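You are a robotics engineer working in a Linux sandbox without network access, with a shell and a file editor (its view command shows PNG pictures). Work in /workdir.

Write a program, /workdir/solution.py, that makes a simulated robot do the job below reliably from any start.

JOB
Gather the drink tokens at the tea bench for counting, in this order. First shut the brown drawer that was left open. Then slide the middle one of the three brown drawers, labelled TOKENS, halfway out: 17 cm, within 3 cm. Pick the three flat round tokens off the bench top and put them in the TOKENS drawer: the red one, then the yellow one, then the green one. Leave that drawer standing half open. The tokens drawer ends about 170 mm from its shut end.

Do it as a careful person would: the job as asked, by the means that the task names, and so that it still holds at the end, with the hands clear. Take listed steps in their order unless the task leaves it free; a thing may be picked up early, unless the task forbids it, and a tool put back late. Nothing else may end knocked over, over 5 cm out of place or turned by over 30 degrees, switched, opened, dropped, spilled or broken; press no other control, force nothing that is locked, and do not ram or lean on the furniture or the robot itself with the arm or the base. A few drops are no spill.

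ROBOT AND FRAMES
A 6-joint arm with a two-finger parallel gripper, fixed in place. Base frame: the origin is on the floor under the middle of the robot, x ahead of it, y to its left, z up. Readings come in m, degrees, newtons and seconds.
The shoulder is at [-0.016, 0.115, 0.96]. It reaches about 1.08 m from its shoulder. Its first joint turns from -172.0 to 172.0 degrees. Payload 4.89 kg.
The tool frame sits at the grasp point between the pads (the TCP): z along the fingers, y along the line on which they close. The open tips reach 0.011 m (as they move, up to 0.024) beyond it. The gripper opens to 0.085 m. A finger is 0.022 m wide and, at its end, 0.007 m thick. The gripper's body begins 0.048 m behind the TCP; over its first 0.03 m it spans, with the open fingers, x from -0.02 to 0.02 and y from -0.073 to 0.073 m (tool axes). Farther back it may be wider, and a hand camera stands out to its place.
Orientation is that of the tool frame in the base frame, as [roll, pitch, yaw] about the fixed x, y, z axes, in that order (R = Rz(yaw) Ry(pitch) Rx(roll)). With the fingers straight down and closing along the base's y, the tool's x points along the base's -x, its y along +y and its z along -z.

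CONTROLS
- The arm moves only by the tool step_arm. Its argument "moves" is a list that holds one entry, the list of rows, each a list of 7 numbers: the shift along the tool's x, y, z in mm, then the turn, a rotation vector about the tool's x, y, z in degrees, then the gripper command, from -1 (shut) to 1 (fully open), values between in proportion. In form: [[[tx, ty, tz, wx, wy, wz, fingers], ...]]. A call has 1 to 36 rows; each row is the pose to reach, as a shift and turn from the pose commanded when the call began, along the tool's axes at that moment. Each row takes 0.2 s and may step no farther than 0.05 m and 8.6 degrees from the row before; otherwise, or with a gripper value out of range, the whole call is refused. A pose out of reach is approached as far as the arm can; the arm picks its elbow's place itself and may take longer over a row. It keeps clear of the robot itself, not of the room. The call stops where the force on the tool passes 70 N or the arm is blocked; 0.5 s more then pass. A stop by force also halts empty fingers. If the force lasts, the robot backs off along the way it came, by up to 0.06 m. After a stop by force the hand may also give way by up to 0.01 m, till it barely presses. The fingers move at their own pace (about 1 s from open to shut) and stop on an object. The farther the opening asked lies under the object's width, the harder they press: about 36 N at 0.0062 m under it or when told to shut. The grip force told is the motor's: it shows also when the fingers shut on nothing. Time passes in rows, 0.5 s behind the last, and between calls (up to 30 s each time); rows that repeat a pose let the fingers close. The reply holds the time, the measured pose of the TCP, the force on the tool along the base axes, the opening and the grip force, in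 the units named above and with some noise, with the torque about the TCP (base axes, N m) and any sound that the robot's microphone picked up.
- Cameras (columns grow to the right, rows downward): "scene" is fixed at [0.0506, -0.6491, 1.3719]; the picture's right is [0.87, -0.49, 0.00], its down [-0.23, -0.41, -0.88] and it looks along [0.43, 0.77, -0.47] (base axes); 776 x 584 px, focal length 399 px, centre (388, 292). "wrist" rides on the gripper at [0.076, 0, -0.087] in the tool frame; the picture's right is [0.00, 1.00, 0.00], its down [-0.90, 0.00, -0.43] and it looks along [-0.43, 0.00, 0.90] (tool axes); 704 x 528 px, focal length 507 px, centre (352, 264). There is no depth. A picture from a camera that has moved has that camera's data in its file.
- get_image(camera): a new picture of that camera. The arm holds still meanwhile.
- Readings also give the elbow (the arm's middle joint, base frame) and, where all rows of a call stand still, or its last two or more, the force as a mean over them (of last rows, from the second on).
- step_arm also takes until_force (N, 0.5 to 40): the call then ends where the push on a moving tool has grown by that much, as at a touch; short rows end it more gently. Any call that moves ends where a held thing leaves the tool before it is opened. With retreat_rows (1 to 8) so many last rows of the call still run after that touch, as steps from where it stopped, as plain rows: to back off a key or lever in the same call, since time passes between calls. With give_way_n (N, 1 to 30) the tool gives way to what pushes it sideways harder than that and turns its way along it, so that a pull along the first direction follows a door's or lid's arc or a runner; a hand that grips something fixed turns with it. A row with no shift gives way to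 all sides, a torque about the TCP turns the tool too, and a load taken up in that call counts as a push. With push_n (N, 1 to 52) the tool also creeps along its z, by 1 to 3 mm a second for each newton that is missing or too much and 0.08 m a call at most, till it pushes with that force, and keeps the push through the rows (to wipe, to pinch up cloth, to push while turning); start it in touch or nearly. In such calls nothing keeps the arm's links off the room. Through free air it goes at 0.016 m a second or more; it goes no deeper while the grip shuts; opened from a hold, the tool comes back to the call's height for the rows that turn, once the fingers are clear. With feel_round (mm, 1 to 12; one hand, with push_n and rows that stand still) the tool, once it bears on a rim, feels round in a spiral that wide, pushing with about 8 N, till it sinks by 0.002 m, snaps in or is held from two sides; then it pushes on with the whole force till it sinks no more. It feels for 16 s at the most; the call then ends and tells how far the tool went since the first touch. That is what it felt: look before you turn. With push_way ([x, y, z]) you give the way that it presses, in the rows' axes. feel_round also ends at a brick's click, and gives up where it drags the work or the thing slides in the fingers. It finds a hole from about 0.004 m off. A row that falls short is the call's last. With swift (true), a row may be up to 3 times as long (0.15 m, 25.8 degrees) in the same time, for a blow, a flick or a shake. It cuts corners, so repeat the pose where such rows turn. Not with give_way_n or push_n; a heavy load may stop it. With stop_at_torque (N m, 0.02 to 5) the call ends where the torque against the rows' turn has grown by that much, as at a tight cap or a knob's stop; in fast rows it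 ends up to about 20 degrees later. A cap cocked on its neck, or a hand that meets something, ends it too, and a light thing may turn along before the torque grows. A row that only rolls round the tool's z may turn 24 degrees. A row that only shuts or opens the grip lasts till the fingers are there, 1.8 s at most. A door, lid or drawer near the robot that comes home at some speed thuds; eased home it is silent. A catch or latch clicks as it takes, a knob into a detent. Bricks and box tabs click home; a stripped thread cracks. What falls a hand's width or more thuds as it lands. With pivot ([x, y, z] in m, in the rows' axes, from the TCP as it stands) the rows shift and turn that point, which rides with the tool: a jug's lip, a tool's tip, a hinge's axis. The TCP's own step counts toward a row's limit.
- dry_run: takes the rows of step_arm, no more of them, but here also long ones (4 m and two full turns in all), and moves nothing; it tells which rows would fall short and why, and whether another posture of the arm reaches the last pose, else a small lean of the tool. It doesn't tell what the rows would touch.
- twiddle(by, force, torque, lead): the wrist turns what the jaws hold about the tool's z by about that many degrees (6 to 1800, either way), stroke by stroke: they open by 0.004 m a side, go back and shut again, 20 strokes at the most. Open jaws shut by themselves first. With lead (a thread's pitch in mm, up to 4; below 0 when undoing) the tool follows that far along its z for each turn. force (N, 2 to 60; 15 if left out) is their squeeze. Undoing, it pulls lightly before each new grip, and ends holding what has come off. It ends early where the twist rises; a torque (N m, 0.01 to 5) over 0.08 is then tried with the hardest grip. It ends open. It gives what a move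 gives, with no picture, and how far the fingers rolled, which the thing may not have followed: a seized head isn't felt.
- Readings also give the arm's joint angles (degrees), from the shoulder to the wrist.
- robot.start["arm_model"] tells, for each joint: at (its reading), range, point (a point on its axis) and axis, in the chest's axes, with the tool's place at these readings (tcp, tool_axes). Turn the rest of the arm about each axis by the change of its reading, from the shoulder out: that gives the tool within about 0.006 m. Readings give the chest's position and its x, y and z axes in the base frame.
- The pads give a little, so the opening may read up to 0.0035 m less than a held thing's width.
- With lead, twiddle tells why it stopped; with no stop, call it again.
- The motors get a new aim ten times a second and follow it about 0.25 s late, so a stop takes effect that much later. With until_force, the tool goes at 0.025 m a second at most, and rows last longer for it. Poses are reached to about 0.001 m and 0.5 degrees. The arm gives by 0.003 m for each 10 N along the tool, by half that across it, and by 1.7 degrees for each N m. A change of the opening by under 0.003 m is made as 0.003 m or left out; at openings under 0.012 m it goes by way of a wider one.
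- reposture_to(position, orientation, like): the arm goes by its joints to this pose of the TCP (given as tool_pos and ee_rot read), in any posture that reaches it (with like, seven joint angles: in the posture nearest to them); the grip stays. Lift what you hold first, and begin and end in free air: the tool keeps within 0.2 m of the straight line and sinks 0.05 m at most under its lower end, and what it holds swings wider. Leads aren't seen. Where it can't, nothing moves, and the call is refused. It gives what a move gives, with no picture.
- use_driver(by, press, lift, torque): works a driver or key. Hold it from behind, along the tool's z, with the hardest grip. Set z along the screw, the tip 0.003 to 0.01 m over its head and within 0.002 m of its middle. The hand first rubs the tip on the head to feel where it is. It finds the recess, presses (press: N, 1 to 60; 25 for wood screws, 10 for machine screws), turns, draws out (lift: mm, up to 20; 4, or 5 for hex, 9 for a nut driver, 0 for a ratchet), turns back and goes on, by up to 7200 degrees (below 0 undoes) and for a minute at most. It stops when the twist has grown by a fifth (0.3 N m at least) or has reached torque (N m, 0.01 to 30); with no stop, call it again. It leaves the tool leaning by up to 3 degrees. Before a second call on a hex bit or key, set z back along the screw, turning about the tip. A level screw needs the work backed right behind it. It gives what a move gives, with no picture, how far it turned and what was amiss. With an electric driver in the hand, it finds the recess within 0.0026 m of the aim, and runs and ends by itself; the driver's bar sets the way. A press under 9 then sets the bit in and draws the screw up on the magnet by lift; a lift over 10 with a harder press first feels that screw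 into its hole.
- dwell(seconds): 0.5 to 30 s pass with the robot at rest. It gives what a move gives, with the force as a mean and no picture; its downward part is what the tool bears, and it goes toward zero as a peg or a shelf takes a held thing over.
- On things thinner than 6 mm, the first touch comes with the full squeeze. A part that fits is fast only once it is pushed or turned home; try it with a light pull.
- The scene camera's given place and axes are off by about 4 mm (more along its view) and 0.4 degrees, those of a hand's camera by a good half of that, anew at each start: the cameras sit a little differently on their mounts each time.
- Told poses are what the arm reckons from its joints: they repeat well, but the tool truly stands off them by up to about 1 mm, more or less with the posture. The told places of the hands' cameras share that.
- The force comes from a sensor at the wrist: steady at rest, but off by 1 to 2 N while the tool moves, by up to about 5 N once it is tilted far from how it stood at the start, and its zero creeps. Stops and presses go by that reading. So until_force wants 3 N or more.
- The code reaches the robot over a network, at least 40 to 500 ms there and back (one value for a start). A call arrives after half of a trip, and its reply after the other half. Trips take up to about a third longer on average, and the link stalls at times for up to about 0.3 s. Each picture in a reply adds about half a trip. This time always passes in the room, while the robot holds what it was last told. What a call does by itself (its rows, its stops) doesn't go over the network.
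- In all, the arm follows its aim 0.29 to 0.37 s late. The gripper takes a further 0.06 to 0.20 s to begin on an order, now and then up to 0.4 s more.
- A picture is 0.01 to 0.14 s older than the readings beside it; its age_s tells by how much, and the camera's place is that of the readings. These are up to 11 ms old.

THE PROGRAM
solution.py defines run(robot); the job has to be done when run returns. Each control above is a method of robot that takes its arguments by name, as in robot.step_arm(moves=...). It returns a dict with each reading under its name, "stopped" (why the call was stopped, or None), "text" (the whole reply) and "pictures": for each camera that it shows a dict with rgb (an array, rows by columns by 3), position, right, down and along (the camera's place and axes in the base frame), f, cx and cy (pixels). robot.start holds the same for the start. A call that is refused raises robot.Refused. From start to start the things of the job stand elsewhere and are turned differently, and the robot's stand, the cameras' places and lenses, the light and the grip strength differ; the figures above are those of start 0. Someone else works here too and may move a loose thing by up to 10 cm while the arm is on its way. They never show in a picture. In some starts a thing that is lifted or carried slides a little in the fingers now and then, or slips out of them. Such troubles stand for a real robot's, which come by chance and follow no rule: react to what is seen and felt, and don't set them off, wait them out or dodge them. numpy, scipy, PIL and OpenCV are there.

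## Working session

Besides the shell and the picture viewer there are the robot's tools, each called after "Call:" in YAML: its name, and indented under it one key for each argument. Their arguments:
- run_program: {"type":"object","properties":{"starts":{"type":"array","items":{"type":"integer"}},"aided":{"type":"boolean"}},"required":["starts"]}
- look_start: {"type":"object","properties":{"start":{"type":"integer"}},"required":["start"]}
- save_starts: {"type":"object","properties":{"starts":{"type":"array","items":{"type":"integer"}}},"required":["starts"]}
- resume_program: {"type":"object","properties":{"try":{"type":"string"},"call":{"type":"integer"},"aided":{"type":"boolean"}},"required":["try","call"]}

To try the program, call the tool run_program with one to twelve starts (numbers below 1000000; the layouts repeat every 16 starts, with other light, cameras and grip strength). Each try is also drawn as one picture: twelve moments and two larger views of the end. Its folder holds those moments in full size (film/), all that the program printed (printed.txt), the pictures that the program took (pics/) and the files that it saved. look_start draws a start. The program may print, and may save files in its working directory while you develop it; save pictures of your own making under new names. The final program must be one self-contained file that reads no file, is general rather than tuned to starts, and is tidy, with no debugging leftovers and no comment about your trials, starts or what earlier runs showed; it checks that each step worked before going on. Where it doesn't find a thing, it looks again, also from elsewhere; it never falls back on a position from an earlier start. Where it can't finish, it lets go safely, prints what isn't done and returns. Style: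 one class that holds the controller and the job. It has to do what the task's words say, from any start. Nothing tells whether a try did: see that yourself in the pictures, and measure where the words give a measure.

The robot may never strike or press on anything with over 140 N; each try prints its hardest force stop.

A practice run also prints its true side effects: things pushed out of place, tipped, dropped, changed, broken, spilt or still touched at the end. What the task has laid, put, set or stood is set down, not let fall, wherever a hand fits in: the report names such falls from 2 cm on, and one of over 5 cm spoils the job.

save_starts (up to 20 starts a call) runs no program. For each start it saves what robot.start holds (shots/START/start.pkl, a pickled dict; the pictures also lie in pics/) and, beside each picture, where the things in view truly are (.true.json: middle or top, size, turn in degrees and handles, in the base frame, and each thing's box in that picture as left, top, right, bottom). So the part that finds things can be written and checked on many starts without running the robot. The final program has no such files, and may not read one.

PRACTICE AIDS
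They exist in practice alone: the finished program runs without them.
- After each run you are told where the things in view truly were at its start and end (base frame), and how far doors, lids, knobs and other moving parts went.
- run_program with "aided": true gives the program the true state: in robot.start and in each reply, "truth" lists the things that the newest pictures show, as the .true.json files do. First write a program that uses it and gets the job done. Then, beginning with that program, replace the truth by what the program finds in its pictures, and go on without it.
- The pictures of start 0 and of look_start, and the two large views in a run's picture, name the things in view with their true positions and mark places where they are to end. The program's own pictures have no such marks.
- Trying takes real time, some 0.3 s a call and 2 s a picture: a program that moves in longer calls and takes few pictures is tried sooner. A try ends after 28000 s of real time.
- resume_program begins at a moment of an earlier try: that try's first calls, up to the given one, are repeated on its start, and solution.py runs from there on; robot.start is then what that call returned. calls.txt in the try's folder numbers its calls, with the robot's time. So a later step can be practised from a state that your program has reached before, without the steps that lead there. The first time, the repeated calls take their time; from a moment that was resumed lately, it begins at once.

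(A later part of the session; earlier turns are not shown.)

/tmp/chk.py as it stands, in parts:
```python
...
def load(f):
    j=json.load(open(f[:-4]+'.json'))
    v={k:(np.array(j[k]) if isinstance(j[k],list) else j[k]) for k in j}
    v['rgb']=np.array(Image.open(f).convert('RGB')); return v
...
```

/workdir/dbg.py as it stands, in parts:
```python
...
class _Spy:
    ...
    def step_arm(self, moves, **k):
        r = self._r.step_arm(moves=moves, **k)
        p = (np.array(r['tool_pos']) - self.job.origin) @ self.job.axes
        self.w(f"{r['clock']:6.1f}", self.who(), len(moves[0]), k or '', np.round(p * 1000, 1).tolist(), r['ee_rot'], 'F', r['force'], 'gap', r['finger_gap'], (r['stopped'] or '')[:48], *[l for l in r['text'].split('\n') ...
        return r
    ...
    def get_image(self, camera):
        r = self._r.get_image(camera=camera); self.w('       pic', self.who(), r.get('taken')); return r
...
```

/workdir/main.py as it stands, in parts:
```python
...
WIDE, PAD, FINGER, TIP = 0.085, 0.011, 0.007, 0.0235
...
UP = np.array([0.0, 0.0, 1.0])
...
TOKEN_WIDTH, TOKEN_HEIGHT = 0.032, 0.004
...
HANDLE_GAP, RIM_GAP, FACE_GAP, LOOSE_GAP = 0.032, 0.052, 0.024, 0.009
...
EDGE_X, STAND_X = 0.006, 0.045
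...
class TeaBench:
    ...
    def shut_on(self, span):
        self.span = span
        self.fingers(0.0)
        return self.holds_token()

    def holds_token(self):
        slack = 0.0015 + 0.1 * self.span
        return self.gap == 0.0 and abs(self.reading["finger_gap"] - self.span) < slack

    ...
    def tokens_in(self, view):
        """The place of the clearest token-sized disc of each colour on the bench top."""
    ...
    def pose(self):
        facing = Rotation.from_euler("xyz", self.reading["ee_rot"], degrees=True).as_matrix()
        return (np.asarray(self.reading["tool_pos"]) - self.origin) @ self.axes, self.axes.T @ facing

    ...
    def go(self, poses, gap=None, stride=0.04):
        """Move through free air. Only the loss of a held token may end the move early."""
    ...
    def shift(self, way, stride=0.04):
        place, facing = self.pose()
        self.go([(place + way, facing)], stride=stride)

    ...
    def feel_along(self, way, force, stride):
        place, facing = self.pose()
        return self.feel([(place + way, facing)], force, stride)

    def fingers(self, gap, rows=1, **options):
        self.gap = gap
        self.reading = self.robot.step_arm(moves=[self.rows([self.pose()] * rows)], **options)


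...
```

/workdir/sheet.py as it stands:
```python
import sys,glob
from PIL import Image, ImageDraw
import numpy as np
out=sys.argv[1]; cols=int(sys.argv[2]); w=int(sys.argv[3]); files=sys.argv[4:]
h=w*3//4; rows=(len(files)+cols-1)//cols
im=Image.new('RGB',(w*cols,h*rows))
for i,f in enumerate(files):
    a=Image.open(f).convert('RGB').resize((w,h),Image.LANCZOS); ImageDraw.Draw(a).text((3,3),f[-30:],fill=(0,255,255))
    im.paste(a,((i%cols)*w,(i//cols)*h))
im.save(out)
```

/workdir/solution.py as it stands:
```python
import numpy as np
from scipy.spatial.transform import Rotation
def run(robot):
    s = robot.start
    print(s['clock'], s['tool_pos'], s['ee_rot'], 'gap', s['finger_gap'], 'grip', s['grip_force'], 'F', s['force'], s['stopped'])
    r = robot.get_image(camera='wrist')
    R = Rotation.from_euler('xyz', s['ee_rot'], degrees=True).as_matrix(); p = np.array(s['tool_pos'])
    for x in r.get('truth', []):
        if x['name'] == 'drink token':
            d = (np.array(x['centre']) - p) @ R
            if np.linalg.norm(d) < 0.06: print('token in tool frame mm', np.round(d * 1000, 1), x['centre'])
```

Call:
resume_program:
  try: "025_start78"
  call: 155
  aided: true

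```text
start 78: the program ran to its end; ended at 291 s after 1 calls; force stops 0; side effects: juice token was dropped, not set down; drink token was let fall 19 cm into its place; picture: runs/028_start78/film.png
truly, at the start (base frame, m): spoons drawer middle [0.778, 0.271, 0.764], slid to 0.15 (shut 0.0, open 0.336); tokens drawer middle [0.928, -0.18, 0.764], slid to 0.0 (shut 0.0, open 0.336); drink token middle [0.835, 0.063, 0.922], turned 6.0 degrees; drink token middle [0.81, -0.123, 0.922], turned -64.0 degrees; drink token middle [0.786, -0.323, 0.922], turned 33.0 degrees
truly, at the end (base frame, m): spoons drawer middle [0.928, 0.271, 0.764], slid to 0.0 (shut 0.0, open 0.336); tokens drawer middle [0.741, -0.18, 0.764], slid to 0.1874 (shut 0.0, open 0.336); inside of the tokens drawer top [0.786, -0.18, 0.725], turned 0.0 degrees; drink token middle [0.769, -0.166, 0.727], turned -119.0 degrees; drink token middle [0.771, -0.099, 0.727], turned -118.0 degrees; drink token middle [0.77, -0.211, 0.727], turned 174.0 degrees; drink token middle [0.771, -0.061, 0.727], turned 79.0 degrees; drink token middle [0.768, -0.275, 0.727], turned -22.0 degrees; drink token middle [0.771, -0.321, 0.727], turned -145.0 degrees; tea glass middle [1.06, -0.23, 0.966], turned 150.0 degrees
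truly, parts that move: spoons drawer slides from 0 (shut) to 336 (open) mm: 150 at the start, -0 to 150 on the way, 0 at the end; tokens drawer slides from 0 (shut) to 336 (open) mm: 0 at the start, 0 to 187.5 on the way, 187.4 at the end; coffee cupboard door turns from 0 (shut) to 110 (open) degrees: 0 at the start, 0 to 0 on the way, 0 at the end; tea cupboard door turns from 0 (shut) to 110 (open) degrees: 0 at the start, 0 to 0 on the way, 0 at the end; matches drawer slides from 0 (shut) to 336 (open) mm: 0 at the start, 0 to 0 on the way, 0 at the end
290.7 [0.7167, -0.1483, 0.929] [-100.0, 0.3, -89.6] gap 0.0 grip 19.3 F [-2.1, -7.6, 1.7] None
```

Call:
resume_program:
  try: "025_start78"
  call: 149
  aided: true

```text
start 78: the program ran to its end; ended at 281 s after 1 calls; force stops 0; side effects: juice token is still touched; picture: runs/029_start78/film.png
truly, at the start (base frame, m): spoons drawer middle [0.778, 0.271, 0.764], slid to 0.15 (shut 0.0, open 0.336); tokens drawer middle [0.928, -0.18, 0.764], slid to 0.0 (shut 0.0, open 0.336); drink token middle [0.835, 0.063, 0.922], turned 6.0 degrees; drink token middle [0.81, -0.123, 0.922], turned -64.0 degrees; drink token middle [0.786, -0.323, 0.922], turned 33.0 degrees
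truly, at the end (base frame, m): spoons drawer middle [0.928, 0.271, 0.764], slid to 0.0 (shut 0.0, open 0.336); tokens drawer middle [0.741, -0.18, 0.764], slid to 0.1874 (shut 0.0, open 0.336); drink token middle [0.65, -0.079, 0.727], turned 51.0 degrees; inside of the tokens drawer top [0.786, -0.18, 0.725], turned 0.0 degrees; drink token middle [0.651, -0.247, 0.727], turned 0.0 degrees; drink token middle [0.746, -0.15, 0.922], turned 158.0 degrees; drink token middle [0.73, -0.171, 0.727], turned -106.0 degrees; drink token middle [0.769, -0.166, 0.727], turned -119.0 degrees; drink token middle [0.727, -0.1, 0.727], turned 146.0 degrees; drink token middle [0.771, -0.099, 0.727], turned -118.0 degrees; drink token middle [0.684, -0.171, 0.727], turned 1.0 degrees; drink token middle [0.729, -0.213, 0.727], turned 139.0 degrees; drink token middle [0.77, -0.211, 0.727], turned 174.0 degrees; drink token middle [0.685, -0.102, 0.727], turned -178.0 degrees; drink token middle [0.683, -0.21, 0.727], turned -102.0 degrees; drink token middle [0.726, -0.06, 0.727], turned -167.0 degrees
truly, parts that move: spoons drawer slides from 0 (shut) to 336 (open) mm: 150 at the start, -0 to 150 on the way, 0 at the end; tokens drawer slides from 0 (shut) to 336 (open) mm: 0 at the start, 0 to 187.5 on the way, 187.4 at the end; coffee cupboard door turns from 0 (shut) to 110 (open) degrees: 0 at the start, 0 to 0 on the way, 0 at the end; tea cupboard door turns from 0 (shut) to 110 (open) degrees: 0 at the start, 0 to 0 on the way, 0 at the end; matches drawer slides from 0 (shut) to 336 (open) mm: 0 at the start, 0 to 0 on the way, 0 at the end
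279.8 [0.7465, -0.1482, 0.9453] [-179.9, 0.0, -89.6] gap 0.0308 grip 26.7 F [0.8, -0.4, 1.2] stopped in row 5: the force on the tool changed by as much as was asked; the commanded pose now lies on the row's line, as far along as the tool got
token in tool frame mm [ 1.8  0.6 23.3] [0.746, -0.15, 0.922]
```

Call:
resume_program:
  try: "025_start78"
  call: 153
  aided: true

```text
start 78: the program ran to its end; ended at 288 s after 1 calls; force stops 0; side effects: juice token was dropped, not set down; drink token was let fall 19 cm into its place; picture: runs/030_start78/film.png
truly, at the start (base frame, m): spoons drawer middle [0.778, 0.271, 0.764], slid to 0.15 (shut 0.0, open 0.336); tokens drawer middle [0.928, -0.18, 0.764], slid to 0.0 (shut 0.0, open 0.336); drink token middle [0.835, 0.063, 0.922], turned 6.0 degrees; drink token middle [0.81, -0.123, 0.922], turned -64.0 degrees; drink token middle [0.786, -0.323, 0.922], turned 33.0 degrees
truly, at the end (base frame, m): spoons drawer middle [0.928, 0.271, 0.764], slid to 0.0 (shut 0.0, open 0.336); tokens drawer middle [0.741, -0.18, 0.764], slid to 0.1874 (shut 0.0, open 0.336); inside of the tokens drawer top [0.786, -0.18, 0.725], turned 0.0 degrees; drink token middle [0.769, -0.166, 0.727], turned -119.0 degrees; drink token middle [0.771, -0.099, 0.727], turned -118.0 degrees; drink token middle [0.77, -0.211, 0.727], turned 174.0 degrees; drink token middle [0.771, -0.061, 0.727], turned 79.0 degrees; drink token middle [0.768, -0.275, 0.727], turned -22.0 degrees; drink token middle [0.771, -0.321, 0.727], turned -145.0 degrees; tea glass middle [1.06, -0.23, 0.966], turned 150.0 degrees
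truly, parts that move: spoons drawer slides from 0 (shut) to 336 (open) mm: 150 at the start, 0 to 150 on the way, 0 at the end; tokens drawer slides from 0 (shut) to 336 (open) mm: 0 at the start, 0 to 187.4 on the way, 187.4 at the end
287.4 [0.7012, -0.1477, 0.9293] [-100.2, -0.3, -90.1] gap 0.0244 grip 0.0 F [-2.7, -6.9, 1.6] None
```

Call:
resume_program:
  try: "025_start78"
  call: 151
  aided: true

```text
start 78: the program ran to its end; ended at 283 s after 1 calls; force stops 0; side effects: juice token was dropped, not set down; drink token was let fall 19 cm into its place; picture: runs/031_start78/film.png
truly, at the start (base frame, m): spoons drawer middle [0.778, 0.271, 0.764], slid to 0.15 (shut 0.0, open 0.336); tokens drawer middle [0.928, -0.18, 0.764], slid to 0.0 (shut 0.0, open 0.336); drink token middle [0.835, 0.063, 0.922], turned 6.0 degrees; drink token middle [0.81, -0.123, 0.922], turned -64.0 degrees; drink token middle [0.786, -0.323, 0.922], turned 33.0 degrees
truly, at the end (base frame, m): spoons drawer middle [0.928, 0.271, 0.764], slid to 0.0 (shut 0.0, open 0.336); tokens drawer middle [0.741, -0.18, 0.764], slid to 0.1874 (shut 0.0, open 0.336); drink token middle [0.65, -0.079, 0.727], turned 51.0 degrees; inside of the tokens drawer top [0.786, -0.18, 0.725], turned 0.0 degrees; drink token middle [0.651, -0.247, 0.727], turned 0.0 degrees; drink token middle [0.711, -0.156, 0.73], turned 130.0 degrees; drink token middle [0.73, -0.171, 0.727], turned -106.0 degrees; drink token middle [0.769, -0.166, 0.727], turned -119.0 degrees; drink token middle [0.727, -0.1, 0.727], turned 146.0 degrees; drink token middle [0.771, -0.099, 0.727], turned -118.0 degrees; drink token middle [0.729, -0.213, 0.727], turned 139.0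 degrees; drink token middle [0.77, -0.211, 0.727], turned 174.0 degrees; drink token middle [0.681, -0.172, 0.727], turned 4.0 degrees; drink token middle [0.685, -0.102, 0.727], turned -178.0 degrees; drink token middle [0.683, -0.21, 0.727], turned -102.0 degrees; drink token middle [0.726, -0.06, 0.727], turned -167.0 degrees
truly, parts that move: spoons drawer slides from 0 (shut) to 336 (open) mm: 150 at the start, 0 to 150 on the way, 0 at the end; tokens drawer slides from 0 (shut) to 336 (open) mm: 0 at the start, 0 to 187.4 on the way, 187.4 at the end
282.7 [0.7465, -0.1481, 0.9463] [-179.9, 0.0, -89.6] gap 0.0524 grip 0.0 F [0.6, -0.2, 0.0] None
```

Call:
resume_program:
  try: "025_start78"
  call: 152
  aided: true

```text
start 78: the program ran to its end; ended at 285 s after 1 calls; force stops 0; side effects: juice token was dropped, not set down; drink token was let fall 19 cm into its place; picture: runs/032_start78/film.png
truly, at the start (base frame, m): spoons drawer middle [0.778, 0.271, 0.764], slid to 0.15 (shut 0.0, open 0.336); tokens drawer middle [0.928, -0.18, 0.764], slid to 0.0 (shut 0.0, open 0.336); drink token middle [0.835, 0.063, 0.922], turned 6.0 degrees; drink token middle [0.81, -0.123, 0.922], turned -64.0 degrees; drink token middle [0.786, -0.323, 0.922], turned 33.0 degrees
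truly, at the end (base frame, m): spoons drawer middle [0.928, 0.271, 0.764], slid to 0.0 (shut 0.0, open 0.336); tokens drawer middle [0.741, -0.18, 0.764], slid to 0.1874 (shut 0.0, open 0.336); drink token middle [0.65, -0.079, 0.727], turned 51.0 degrees; inside of the tokens drawer top [0.786, -0.18, 0.725], turned 0.0 degrees; drink token middle [0.651, -0.247, 0.727], turned 0.0 degrees; drink token middle [0.711, -0.156, 0.73], turned 130.0 degrees; drink token middle [0.73, -0.171, 0.727], turned -106.0 degrees; drink token middle [0.769, -0.166, 0.727], turned -119.0 degrees; drink token middle [0.727, -0.1, 0.727], turned 146.0 degrees; drink token middle [0.771, -0.099, 0.727], turned -118.0 degrees; drink token middle [0.729, -0.213, 0.727], turned 139.0 degrees; drink token middle [0.77, -0.211, 0.727], turned 174.0 degrees; drink token middle [0.681, -0.172, 0.727], turned 4.0 degrees; drink token middle [0.685, -0.102, 0.727], turned -178.0 degrees; drink token middle [0.683, -0.21, 0.727], turned -102.0 degrees; drink token middle [0.726, -0.06, 0.727], turned -167.0 degrees
truly, parts that move: spoons drawer slides from 0 (shut) to 336 (open) mm: 150 at the start, 0 to 150 on the way, 0 at the end; tokens drawer slides from 0 (shut) to 336 (open) mm: 0 at the start, 0 to 187.4 on the way, 187.4 at the end
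283.9 [0.7463, -0.148, 0.9637] [-179.9, 0.0, -89.6] gap 0.0524 grip 0.0 F [0.5, -0.8, -0.1] None
```

Call:
resume_program:
  try: "025_start78"
  call: 150
  aided: true

```text
start 78: the program ran to its end; ended at 282 s after 1 calls; force stops 0; side effects: juice token is still touched; picture: runs/033_start78/film.png
truly, at the start (base frame, m): spoons drawer middle [0.778, 0.271, 0.764], slid to 0.15 (shut 0.0, open 0.336); tokens drawer middle [0.928, -0.18, 0.764], slid to 0.0 (shut 0.0, open 0.336); drink token middle [0.835, 0.063, 0.922], turned 6.0 degrees; drink token middle [0.81, -0.123, 0.922], turned -64.0 degrees; drink token middle [0.786, -0.323, 0.922], turned 33.0 degrees
truly, at the end (base frame, m): spoons drawer middle [0.928, 0.271, 0.764], slid to 0.0 (shut 0.0, open 0.336); tokens drawer middle [0.741, -0.18, 0.764], slid to 0.1874 (shut 0.0, open 0.336); drink token middle [0.65, -0.079, 0.727], turned 51.0 degrees; inside of the tokens drawer top [0.786, -0.18, 0.725], turned 0.0 degrees; drink token middle [0.651, -0.247, 0.727], turned 0.0 degrees; drink token middle [0.746, -0.15, 0.923], turned 158.0 degrees; drink token middle [0.73, -0.171, 0.727], turned -106.0 degrees; drink token middle [0.769, -0.166, 0.727], turned -119.0 degrees; drink token middle [0.727, -0.1, 0.727], turned 146.0 degrees; drink token middle [0.771, -0.099, 0.727], turned -118.0 degrees; drink token middle [0.684, -0.171, 0.727], turned 1.0 degrees; drink token middle [0.729, -0.213, 0.727], turned 139.0 degrees; drink token middle [0.77, -0.211, 0.727], turned 174.0 degrees; drink token middle [0.685, -0.102, 0.727], turned -178.0 degrees; drink token middle [0.683, -0.21, 0.727], turned -102.0 degrees; drink token middle [0.726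, -0.06, 0.727], turned -167.0 degrees
truly, parts that move: spoons drawer slides from 0 (shut) to 336 (open) mm: 150 at the start, 0 to 150 on the way, 0 at the end; tokens drawer slides from 0 (shut) to 336 (open) mm: 0 at the start, 0 to 187.4 on the way, 187.4 at the end
280.9 [0.7464, -0.1481, 0.9463] [-179.9, 0.0, -89.6] gap 0.0308 grip 26.7 F [0.8, -0.3, 0.4] None
token in tool frame mm [ 1.9  0.5 23.3] [0.746, -0.15, 0.923]
```

```bash
cd /workdir && ls runs/029_start78/pics runs/031_start78/pics; cat runs/029_start78/pics/*wrist*.true.json 2>/dev/null | head -c 1500
```

```text
runs/029_start78/pics:
185_wrist.json
185_wrist.png

runs/031_start78/pics:
188_wrist.json
188_wrist.png
```

```bash
cd /workdir && python3 sheet.py rel78.png 3 640 runs/029_start78/pics/*wrist.png runs/033_start78/pics/*wrist.png runs/031_start78/pics/*wrist.png
```

```text
(no output)
```

View /workdir/rel78.png

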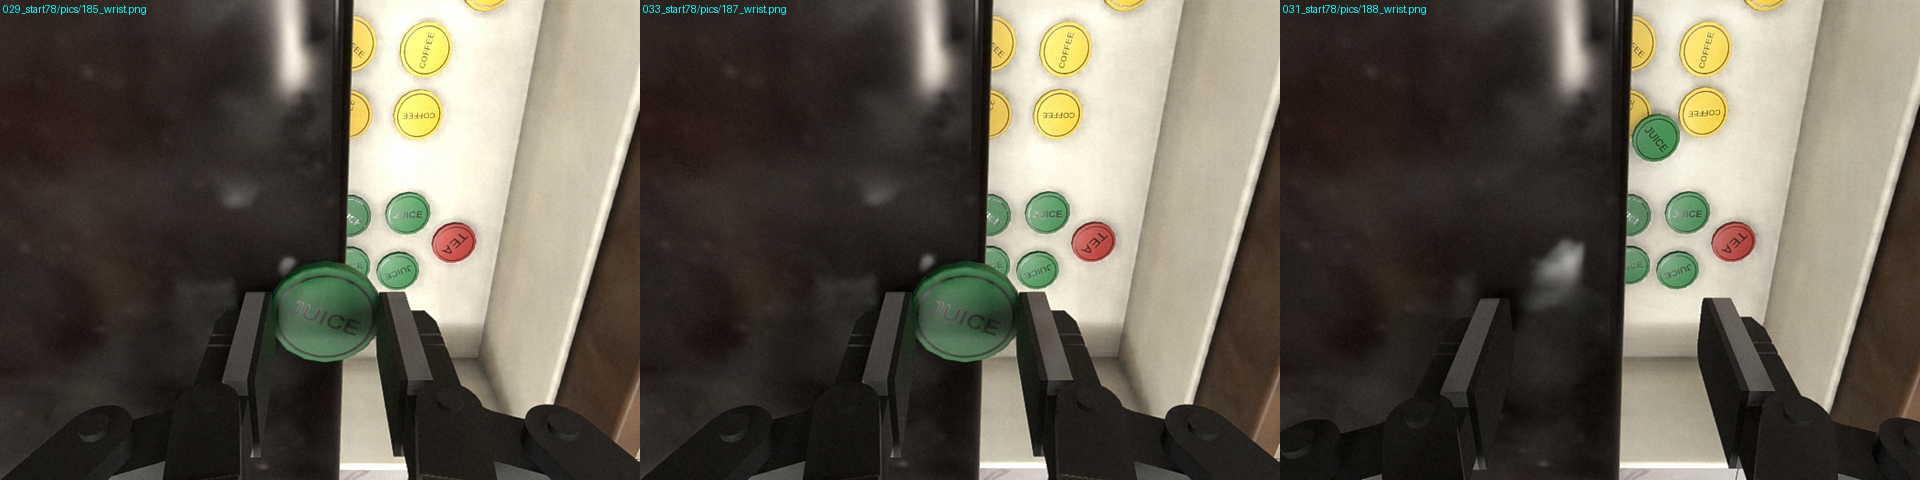

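```bash
cd /workdir && cat > probe2.py <<'E'
import numpy as np
from scipy.spatial.transform import Rotation
def run(robot):
    def show(tag, s):
        r = robot.get_image(camera='wrist')
        R = Rotation.from_euler('xyz', s['ee_rot'], degrees=True).as_matrix(); p = np.array(s['tool_pos'])
        c = [x for x in r.get('truth', []) if x['name'] == 'drink token' and x['centre'][2] > 0.9]
        print(tag, s['clock'], s['tool_pos'], 'gap', s['finger_gap'], 'grip', s['grip_force'], 'F', s['force'], s['stopped'],
              [(x['centre'], x.get('tilt'), x.get('turn')) for x in c], [l for l in s['text'].split('\n') if 'thud' in l or 'sound' in l])
    show('start', robot.start)
    for gap in (0.030, 0.034, 0.038, 0.052):
        s = robot.step_arm(moves=[[[0, 0, 0, 0, 0, 0, 2 * gap / 0.085 - 1]]])
        show(gap, s)
E
cp probe2.py solution.py
```

```text
(no output)
```

Call:
resume_program:
  try: "025_start78"
  call: 150
  aided: true

```text
start 78: the program ran to its end; ended at 290 s after 9 calls; force stops 0; side effects: none; picture: runs/034_start78/film.png
truly, at the start (base frame, m): spoons drawer middle [0.778, 0.271, 0.764], slid to 0.15 (shut 0.0, open 0.336); tokens drawer middle [0.928, -0.18, 0.764], slid to 0.0 (shut 0.0, open 0.336); drink token middle [0.835, 0.063, 0.922], turned 6.0 degrees; drink token middle [0.81, -0.123, 0.922], turned -64.0 degrees; drink token middle [0.786, -0.323, 0.922], turned 33.0 degrees
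truly, at the end (base frame, m): spoons drawer middle [0.928, 0.271, 0.764], slid to 0.0 (shut 0.0, open 0.336); tokens drawer middle [0.741, -0.18, 0.764], slid to 0.1874 (shut 0.0, open 0.336); drink token middle [0.65, -0.079, 0.727], turned 51.0 degrees; inside of the tokens drawer top [0.786, -0.18, 0.725], turned 0.0 degrees; drink token middle [0.651, -0.247, 0.727], turned 0.0 degrees; drink token middle [0.746, -0.15, 0.922], turned 158.0 degrees; drink token middle [0.73, -0.171, 0.727], turned -106.0 degrees; drink token middle [0.769, -0.166, 0.727], turned -119.0 degrees; drink token middle [0.727, -0.1, 0.727], turned 146.0 degrees; drink token middle [0.771, -0.099, 0.727], turned -118.0 degrees; drink token middle [0.684, -0.171, 0.727], turned 1.0 degrees; drink token middle [0.729, -0.213, 0.727], turned 139.0 degrees; drink token middle [0.77, -0.211, 0.727], turned 174.0 degrees; drink token middle [0.685, -0.102, 0.727], turned -178.0 degrees; drink token middle [0.683, -0.21, 0.727], turned -102.0 degrees; drink token middle [0.726, -0.06, 0.727], turned -167.0 degrees
truly, parts that move: spoons drawer slides from 0 (shut) to 336 (open) mm: 150 at the start, 0 to 150 on the way, 0 at the end; tokens drawer slides from 0 (shut) to 336 (open) mm: 0 at the start, 0 to 187.4 on the way, 187.4 at the end
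start 280.9 [0.7464, -0.1481, 0.9463] gap 0.0308 grip 26.7 F [0.8, -0.3, 0.4] None [([0.746, -0.15, 0.923], 0, None)] []
0.03 283.2 [0.7465, -0.1481, 0.9464] gap 0.0305 grip 0.1 F [0.8, -0.2, 0.5] None [([0.746, -0.15, 0.922], 0, None)] []
0.034 285.6 [0.7465, -0.1481, 0.9464] gap 0.0344 grip 0.1 F [1.2, -0.2, 0.4] None [([0.746, -0.15, 0.922], 0, None)] []
0.038 287.9 [0.7465, -0.1481, 0.9464] gap 0.0384 grip 0.1 F [1.0, -0.3, 0.5] None [([0.746, -0.15, 0.922], 0, None)] []
0.052 289.8 [0.7465, -0.1481, 0.9464] gap 0.0524 grip 0.0 F [0.9, -0.3, 0.5] None [([0.746, -0.15, 0.922], 0, None)] []
```

```bash
cd /workdir && sed -e 's/for gap in (0.030, 0.034, 0.038, 0.052)/for gap in (0.052,)/' probe2.py > solution.py; cat runs/034_start78/printed.txt | head -2 >/dev/null
```

```text
(no output)
```

Call:
resume_program:
  try: "025_start78"
  call: 150
  aided: true

```text
start 78: the program ran to its end; ended at 284 s after 3 calls; force stops 0; side effects: none; picture: runs/035_start78/film.png
truly, at the start (base frame, m): spoons drawer middle [0.778, 0.271, 0.764], slid to 0.15 (shut 0.0, open 0.336); tokens drawer middle [0.928, -0.18, 0.764], slid to 0.0 (shut 0.0, open 0.336); drink token middle [0.835, 0.063, 0.922], turned 6.0 degrees; drink token middle [0.81, -0.123, 0.922], turned -64.0 degrees; drink token middle [0.786, -0.323, 0.922], turned 33.0 degrees
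truly, at the end (base frame, m): spoons drawer middle [0.928, 0.271, 0.764], slid to 0.0 (shut 0.0, open 0.336); tokens drawer middle [0.741, -0.18, 0.764], slid to 0.1874 (shut 0.0, open 0.336); drink token middle [0.65, -0.079, 0.727], turned 51.0 degrees; inside of the tokens drawer top [0.786, -0.18, 0.725], turned 0.0 degrees; drink token middle [0.651, -0.247, 0.727], turned 0.0 degrees; drink token middle [0.746, -0.15, 0.922], turned 158.0 degrees; drink token middle [0.73, -0.171, 0.727], turned -106.0 degrees; drink token middle [0.769, -0.166, 0.727], turned -119.0 degrees; drink token middle [0.727, -0.1, 0.727], turned 146.0 degrees; drink token middle [0.771, -0.099, 0.727], turned -118.0 degrees; drink token middle [0.684, -0.171, 0.727], turned 1.0 degrees; drink token middle [0.729, -0.213, 0.727], turned 139.0 degrees; drink token middle [0.77, -0.211, 0.727], turned 174.0 degrees; drink token middle [0.685, -0.102, 0.727], turned -178.0 degrees; drink token middle [0.683, -0.21, 0.727], turned -102.0 degrees; drink token middle [0.726, -0.06, 0.727], turned -167.0 degrees
truly, parts that move: spoons drawer slides from 0 (shut) to 336 (open) mm: 150 at the start, 0 to 150 on the way, 0 at the end; tokens drawer slides from 0 (shut) to 336 (open) mm: 0 at the start, 0 to 187.4 on the way, 187.4 at the end
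start 280.9 [0.7464, -0.1481, 0.9463] gap 0.0308 grip 26.7 F [0.8, -0.3, 0.4] None [([0.746, -0.15, 0.923], 0, None)] []
0.052 283.0 [0.7465, -0.1481, 0.9463] gap 0.0524 grip 0.1 F [1.0, -0.2, 0.5] None [([0.746, -0.15, 0.922], 0, None)] []
```

```bash
cd /workdir && sed -e 's/for gap in (0.030, 0.034, 0.038, 0.052)/for gap in (0.035, 0.052,)/' -e "/show('start'/d" probe2.py > solution.py
```

```text
(no output)
```

Call:
resume_program:
  try: "025_start78"
  call: 150
  aided: true

```text
start 78: the program ran to its end; ended at 285 s after 4 calls; force stops 0; side effects: juice token was dropped, not set down; drink token was let fall 19 cm into its place; picture: runs/036_start78/film.png
truly, at the start (base frame, m): spoons drawer middle [0.778, 0.271, 0.764], slid to 0.15 (shut 0.0, open 0.336); tokens drawer middle [0.928, -0.18, 0.764], slid to 0.0 (shut 0.0, open 0.336); drink token middle [0.835, 0.063, 0.922], turned 6.0 degrees; drink token middle [0.81, -0.123, 0.922], turned -64.0 degrees; drink token middle [0.786, -0.323, 0.922], turned 33.0 degrees
truly, at the end (base frame, m): spoons drawer middle [0.928, 0.271, 0.764], slid to 0.0 (shut 0.0, open 0.336); tokens drawer middle [0.741, -0.18, 0.764], slid to 0.1874 (shut 0.0, open 0.336); drink token middle [0.65, -0.079, 0.727], turned 51.0 degrees; inside of the tokens drawer top [0.786, -0.18, 0.725], turned 0.0 degrees; drink token middle [0.651, -0.247, 0.727], turned 0.0 degrees; drink token middle [0.726, -0.208, 0.731], turned -128.0 degrees; drink token middle [0.73, -0.171, 0.727], turned -106.0 degrees; drink token middle [0.769, -0.166, 0.727], turned -119.0 degrees; drink token middle [0.727, -0.1, 0.727], turned 146.0 degrees; drink token middle [0.771, -0.099, 0.727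], turned -118.0 degrees; drink token middle [0.684, -0.171, 0.727], turned 1.0 degrees; drink token middle [0.77, -0.211, 0.727], turned 174.0 degrees; drink token middle [0.729, -0.213, 0.727], turned 139.0 degrees; drink token middle [0.685, -0.102, 0.727], turned -178.0 degrees; drink token middle [0.683, -0.21, 0.727], turned -102.0 degrees; drink token middle [0.726, -0.06, 0.727], turned -167.0 degrees
truly, parts that move: spoons drawer slides from 0 (shut) to 336 (open) mm: 150 at the start, 0 to 150 on the way, 0 at the end; tokens drawer slides from 0 (shut) to 336 (open) mm: 0 at the start, 0 to 187.4 on the way, 187.4 at the end
0.035 282.5 [0.7465, -0.1481, 0.9463] gap 0.0353 grip 0.0 F [1.0, -0.1, 0.7] None [] ['heard: thud']
0.052 284.6 [0.7465, -0.1481, 0.9463] gap 0.0524 grip 0.1 F [1.2, -0.1, 0.3] None [] []
```

```bash
cd /workdir && cat > probe3.py <<'E'

def run(robot):
    job = TeaBench(robot)
    p = np.array(robot.start['tool_pos'])
    job.origin = np.array([p[0] - EDGE_X, p[1], 0.92]); job.gap = 0.0
    def where():
        r = robot.get_image(camera='wrist')
        c = [x['centre'] for x in r.get('truth', []) if x['name'] == 'drink token' and x['centre'][2] > 0.9 and abs(x['centre'][1] - p[1]) < 0.05]
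        return np.round((np.array(c[0]) - job.origin)[:2] * 1000, 1).tolist() if c else None
    out = {'lift': [], 'rest': []}
    home, facing = job.pose()
    for k in range(30):
        variant = ('lift', 'rest')[k % 2]
        job.go([([EDGE_X, 0, TIP + TOKEN_HEIGHT + 0.0025], facing)], stride=0.005)
        if not job.holds_token(): print('lost in lift', k)
        job.feel_along((TIP - 0.02 - job.pose()[0][2]) * UP, 4, stride=0.002)
        f = job.reading['force'][2]; z = job.pose()[0][2]
        if variant == 'lift': job.shift(0.001 * UP)
        job.fingers(RIM_GAP)
        w = where(); out[variant].append((w, f))
        if w is None: break
        job.go([([EDGE_X, w[1] / 1000, 0.030], facing)])
        job.feel_along(-0.022 * UP, 4, stride=0.002); job.shift(0.0015 * UP); job.shut_on(TOKEN_WIDTH)
    for v in out: print(v, out[v])
E
sed '/^def run/,$d' main.py | cat - probe3.py > solution.py
```

```text
(no output)
```

Call:
resume_program:
  try: "025_start78"
  call: 148
  aided: true

```text
start 78: the program ran to its end; ended at 374 s after 64 calls; force stops 0; side effects: juice token was dropped, not set down; drink token was let fall 19 cm into its place; picture: runs/037_start78/film.png
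truly, at the start (base frame, m): spoons drawer middle [0.778, 0.271, 0.764], slid to 0.15 (shut 0.0, open 0.336); tokens drawer middle [0.928, -0.18, 0.764], slid to 0.0 (shut 0.0, open 0.336); drink token middle [0.835, 0.063, 0.922], turned 6.0 degrees; drink token middle [0.81, -0.123, 0.922], turned -64.0 degrees; drink token middle [0.786, -0.323, 0.922], turned 33.0 degrees
truly, at the end (base frame, m): spoons drawer middle [0.928, 0.271, 0.764], slid to 0.0 (shut 0.0, open 0.336); tokens drawer middle [0.741, -0.18, 0.764], slid to 0.1874 (shut 0.0, open 0.336); drink token middle [0.65, -0.079, 0.727], turned 51.0 degrees; inside of the tokens drawer top [0.786, -0.18, 0.725], turned 0.0 degrees; drink token middle [0.651, -0.247, 0.727], turned 0.0 degrees; drink token middle [0.739, -0.125, 0.729], turned 55.0 degrees; drink token middle [0.73, -0.171, 0.727], turned -106.0 degrees; drink token middle [0.769, -0.166, 0.727], turned -119.0 degrees; drink token middle [0.727, -0.098, 0.727], turned 144.0 degrees; drink token middle [0.771, -0.099, 0.727], turned -118.0 degrees; drink token middle [0.684, -0.171, 0.727], turned 1.0 degrees; drink token middle [0.729, -0.213, 0.727], turned 139.0 degrees; drink token middle [0.77, -0.211, 0.727], turned 174.0 degrees; drink token middle [0.685, -0.102, 0.727], turned -178.0 degrees; drink token middle [0.683, -0.21, 0.727], turned -102.0 degrees; drink token middle [0.726, -0.06, 0.727], turned -167.0 degrees
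truly, parts that move: spoons drawer slides from 0 (shut) to 336 (open) mm: 150 at the start, -0 to 150 on the way, 0 at the end; tokens drawer slides from 0 (shut) to 336 (open) mm: 0 at the start, 0 to 187.5 on the way, 187.4 at the end; coffee cupboard door turns from 0 (shut) to 110 (open) degrees: 0 at the start, 0 to 0 on the way, 0 at the end; tea cupboard door turns from 0 (shut) to 110 (open) degrees: 0 at the start, 0 to 0 on the way, 0 at the end; matches drawer slides from 0 (shut) to 336 (open) mm: 0 at the start, 0 to 0 on the way, 0 at the end
lift [([4.3, -2.2], 0.7), ([4.3, 0.8], -0.5), ([4.3, 0.8], -0.5), ([5.3, -1.2], 0.9)]
rest [([5.3, -0.2], 0.6), ([5.3, -0.2], 0.3), ([5.3, -0.2], 1.0), (None, 6.8)]
```

```bash
cd /workdir && cp main.py solution.py && tail -14 runs/037_start78/calls.txt | cut -c1-120 && ls runs/037_start78/pics && python3 sheet.py rel78b.png 4 480 runs/037_start78/pics/*wrist.png
```

```text
199 354.2 s step_arm
200 355.6 s step_arm
201 357.5 s step_arm
202 358.9 s step_arm
203 360.4 s step_arm
204 360.8 s get_image
205 362.1 s step_arm
206 364.4 s step_arm
207 365.7 s step_arm
208 367.5 s step_arm
209 368.9 s step_arm
210 370.7 s step_arm
211 373.1 s step_arm
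212 373.6 s get_image
189_wrist.json
189_wrist.png
197_wrist.json
197_wrist.png
207_wrist.json
207_wrist.png
216_wrist.json
216_wrist.png
226_wrist.json
226_wrist.png
234_wrist.json
234_wrist.png
244_wrist.json
244_wrist.png
253_wrist.json
253_wrist.png
```

View /workdir/rel78b.png

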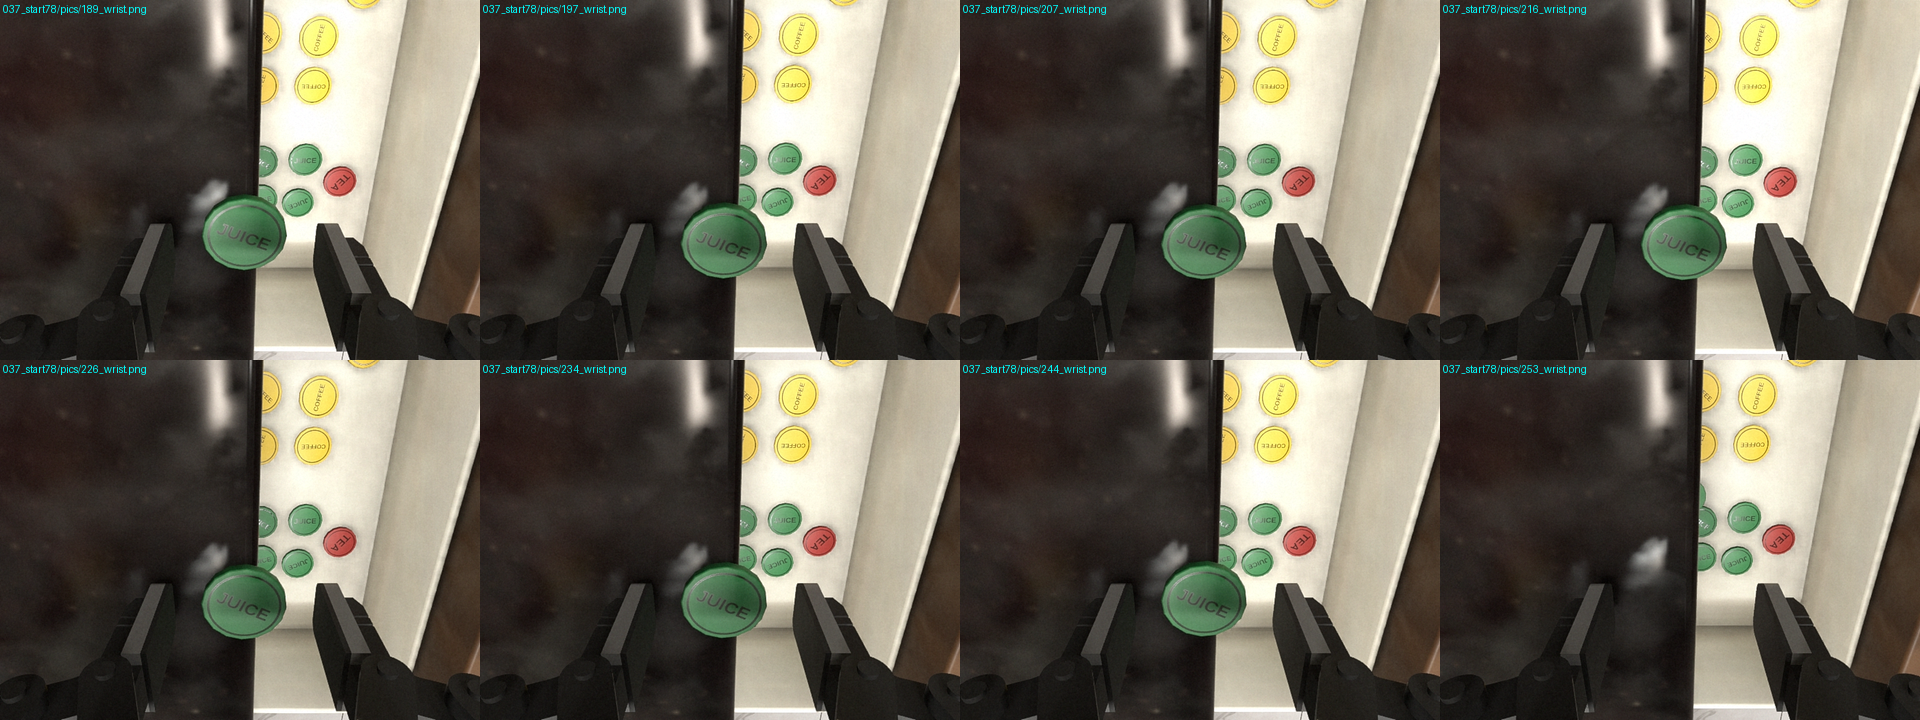

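```bash
cd /workdir && sed -e 's/for gap in (0.030, 0.034, 0.038, 0.052)/for gap in (0.052,)/' probe2.py > solution.py
```

```text
(no output)
```

Call:
resume_program:
  try: "037_start78"
  call: 210
  aided: true

```text
start 78: the program ran to its end; ended at 374 s after 3 calls; force stops 0; side effects: none; picture: runs/038_start78/film.png
truly, at the start (base frame, m): spoons drawer middle [0.778, 0.271, 0.764], slid to 0.15 (shut 0.0, open 0.336); tokens drawer middle [0.928, -0.18, 0.764], slid to 0.0 (shut 0.0, open 0.336); drink token middle [0.835, 0.063, 0.922], turned 6.0 degrees; drink token middle [0.81, -0.123, 0.922], turned -64.0 degrees; drink token middle [0.786, -0.323, 0.922], turned 33.0 degrees
truly, at the end (base frame, m): spoons drawer middle [0.928, 0.271, 0.764], slid to 0.0 (shut 0.0, open 0.336); tokens drawer middle [0.741, -0.18, 0.764], slid to 0.1874 (shut 0.0, open 0.336); drink token middle [0.65, -0.079, 0.727], turned 51.0 degrees; inside of the tokens drawer top [0.786, -0.18, 0.725], turned 0.0 degrees; drink token middle [0.651, -0.247, 0.727], turned 0.0 degrees; drink token middle [0.746, -0.147, 0.922], turned 154.0 degrees; drink token middle [0.73, -0.171, 0.727], turned -106.0 degrees; drink token middle [0.769, -0.166, 0.727], turned -119.0 degrees; drink token middle [0.727, -0.1, 0.727], turned 146.0 degrees; drink token middle [0.771, -0.099, 0.727], turned -118.0 degrees; drink token middle [0.684, -0.171, 0.727], turned 1.0 degrees; drink token middle [0.729, -0.213, 0.727], turned 139.0 degrees; drink token middle [0.77, -0.211, 0.727], turned 174.0 degrees; drink token middle [0.685, -0.102, 0.727], turned -178.0 degrees; drink token middle [0.683, -0.21, 0.727], turned -102.0 degrees; drink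 token middle [0.726, -0.06, 0.727], turned -167.0 degrees
truly, parts that move: spoons drawer slides from 0 (shut) to 336 (open) mm: 150 at the start, 0 to 150 on the way, 0 at the end; tokens drawer slides from 0 (shut) to 336 (open) mm: 0 at the start, 0 to 187.4 on the way, 187.4 at the end
start 370.8 [0.7463, -0.1475, 0.9435] gap 0.0311 grip 26.7 F [0.7, -0.8, 0.7] stopped in row 5: the force on the tool changed by as much as was asked; the commanded pose now lies on the row's line, as far along as the tool got [([0.746, -0.147, 0.922], 1, None)] []
0.052 373.0 [0.7463, -0.1474, 0.9435] gap 0.0521 grip 0.1 F [0.7, -0.7, 0.3] None [([0.746, -0.147, 0.922], 0, None)] []
```

```bash
cd /workdir && cp main.py solution.py; python3 sheet.py rel78c.png 2 640 runs/038_start78/pics/*wrist.png
```

```text
(no output)
```

View /workdir/rel78c.png

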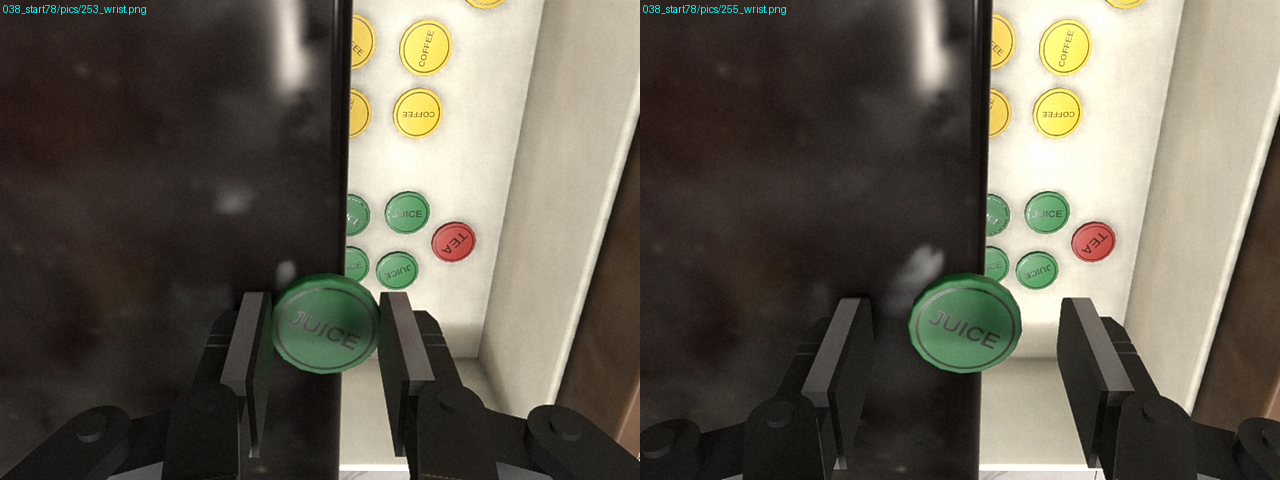

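```bash
cd /workdir && cat > probe4.py <<'E'

def run(robot):
    job = TeaBench(robot)
    p = np.array(robot.start['tool_pos'])
    job.origin = np.array([p[0] - STAND_X, p[1], 0.92]); job.gap = 0.0
    def where():
        r = robot.get_image(camera='wrist'); t = job.origin + job.pose()[0]
        c = [np.array(x['centre']) for x in r.get('truth', []) if x['name'] == 'drink token' and x['centre'][2] > 0.9]
        return min(c, key=lambda c: np.linalg.norm(c - t)) - job.origin if c else None
    out = {'plain': [], 'eased': []}
    home, facing = job.pose()
    for k in range(80):
        variant = ('plain', 'eased')[k % 2]
        job.go([([0.08, 0, TIP + TOKEN_HEIGHT + 0.0025], facing)], stride=0.01)
        job.feel_along((TIP - 0.02 - job.pose()[0][2]) * UP, 4, stride=0.002)
        job.shift(0.001 * UP)
        held = job.holds_token()
        if variant == 'eased': job.fingers(TOKEN_WIDTH - 0.001)
        job.fingers(RIM_GAP)
        w = where()
        if w is None: print('unseen', k); break
        d = np.round((w - job.pose()[0])[:2] * 1000).astype(int).tolist()
        out[variant].append(d if held else 'lost')
        job.shift(0.008 * UP)
        job.go([([w[0], w[1], 0.030], facing)])
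        job.feel_along(-0.022 * UP, 4, stride=0.002); job.shift(0.0015 * UP); job.shut_on(TOKEN_WIDTH)
        job.shift(0.005 * UP, stride=0.005)
    for v in out: print(v, str(out[v]).replace(' ', ''))
E
sed '/^def run/,$d' main.py | cat - probe4.py > solution.py
```

```text
(no output)
```

Call:
resume_program:
  try: "025_start78"
  call: 147
  aided: true

```text
start 78: the program crashed; ended at 870 s after 404 calls; force stops 0; side effects: none; picture: runs/039_start78/film.png
truly, at the start (base frame, m): spoons drawer middle [0.778, 0.271, 0.764], slid to 0.15 (shut 0.0, open 0.336); tokens drawer middle [0.928, -0.18, 0.764], slid to 0.0 (shut 0.0, open 0.336); drink token middle [0.835, 0.063, 0.922], turned 6.0 degrees; drink token middle [0.81, -0.123, 0.922], turned -64.0 degrees; drink token middle [0.786, -0.323, 0.922], turned 33.0 degrees
truly, at the end (base frame, m): spoons drawer middle [0.928, 0.271, 0.764], slid to 0.0 (shut 0.0, open 0.336); tokens drawer middle [0.741, -0.18, 0.764], slid to 0.1874 (shut 0.0, open 0.336); inside of the tokens drawer top [0.786, -0.18, 0.725], turned 0.0 degrees; drink token middle [0.821, -0.148, 0.922], turned 153.0 degrees; drink token middle [0.769, -0.166, 0.727], turned -119.0 degrees; drink token middle [0.771, -0.099, 0.727], turned -118.0 degrees; drink token middle [0.77, -0.211, 0.727], turned 174.0 degrees; drink token middle [0.771, -0.061, 0.727], turned 79.0 degrees; tea glass middle [1.06, -0.23, 0.966], turned 150.0 degrees; drink token middle [0.768, -0.275, 0.727], turned -22.0 degrees; drink token middle [0.771, -0.321, 0.727], turned -145.0 degrees; coffee pot middle [1.148, -0.115, 0.978], turned -85.0 degrees; steel jug middle [1.193, -0.256, 0.98], turned -160.0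 degrees; serving tray middle [1.145, -0.45, 0.93], turned 0.0 degrees
truly, parts that move: spoons drawer slides from 0 (shut) to 336 (open) mm: 150 at the start, -0 to 150 on the way, 0 at the end; tokens drawer slides from 0 (shut) to 336 (open) mm: 0 at the start, 0 to 187.5 on the way, 187.4 at the end; coffee cupboard door turns from 0 (shut) to 110 (open) degrees: 0 at the start, 0 to 0 on the way, 0 at the end; tea cupboard door turns from 0 (shut) to 110 (open) degrees: 0 at the start, 0 to 0 on the way, 0 at the end; matches drawer slides from 0 (shut) to 336 (open) mm: 0 at the start, 0 to 0 on the way, 0 at the end
Traceback (most recent call last):
  File "solution.py", line 712, in run
    job.go([([0.08, 0, TIP + TOKEN_HEIGHT + 0.0025], facing)], stride=0.01)
    ~~~~~~^^^^^^^^^^^^^^^^^^^^^^^^^^^^^^^^^^^^^^^^^^^^^^^^^^^^^^^^^^^^^^^^^
  File "solution.py", line 676, in go
    raise RuntimeError(f"the arm did not get where it was sent ({stopped or 'out of reach'})")
RuntimeError: the arm did not get where it was sent (stopped in row 1: the held thing left the tool; the commanded pose is now the measured one)
```

```bash
cd /workdir && cp main.py solution.py
```

```text
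(no output)
```

```bash
cd /workdir && cat > stat39.py <<'E'
import glob, json, sys, numpy as np
from PIL import Image
import main
class R: start = {}
job = main.TeaBench(R)
origin = np.array([0.7405, -0.148, 0.92])
files = sorted(glob.glob(sys.argv[1] + '/pics/*wrist.png'), key=lambda f: int(f.split('/')[-1].split('_')[0]))
print(json.load(open(files[0][:-4] + '.json')).keys())
out = []
for f in files:
    j = json.load(open(f[:-4] + '.json'))
    v = {k: np.array(j[k]) for k in ('position', 'right', 'down', 'along', 'f', 'cx', 'cy')}
    v['rgb'] = np.array(Image.open(f).convert('RGB')); v['position'] = v['position'] - origin
    t = job.tokens_in(v).get('green')
    out.append(None if t is None else np.round((t - v['position'])[:2] * 1000 - [0, 76], 1).tolist())
print('plain', out[0::2]); print('eased', out[1::2])
E
python3 stat39.py runs/039_start78
```

```text
dict_keys(['position', 'right', 'down', 'along', 'f', 'cx', 'cy', 'age_s'])
plain [[-1.4, 0.6], [-1.6, 2.7], [-2.0, 3.5], [-0.8, 3.4], [-1.5, 3.8], [-1.7, 3.4], [-1.1, 3.2], [-1.5, 3.1], [-1.8, 3.1], [-2.2, 3.1], [-2.0, 4.0], [-1.5, 1.4], [-1.6, 3.2], [-1.5, 2.9], [-1.7, 3.0], [-1.8, 2.5], [-1.2, 3.3], [-0.9, 3.0]]
eased [[-1.6, 3.7], [-1.6, 2.5], [2.3, 2.9], [-1.7, 3.2], [-1.5, 2.8], [-1.6, 3.0], [-1.3, 2.1], [-1.1, 3.1], [-1.8, 2.2], [-1.1, 3.0], [-1.5, 2.7], [-1.5, 2.7], [-1.2, 2.9], [-1.4, 4.0], [-1.6, 2.8], [-1.6, 2.8], [-1.2, 2.8]]
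```

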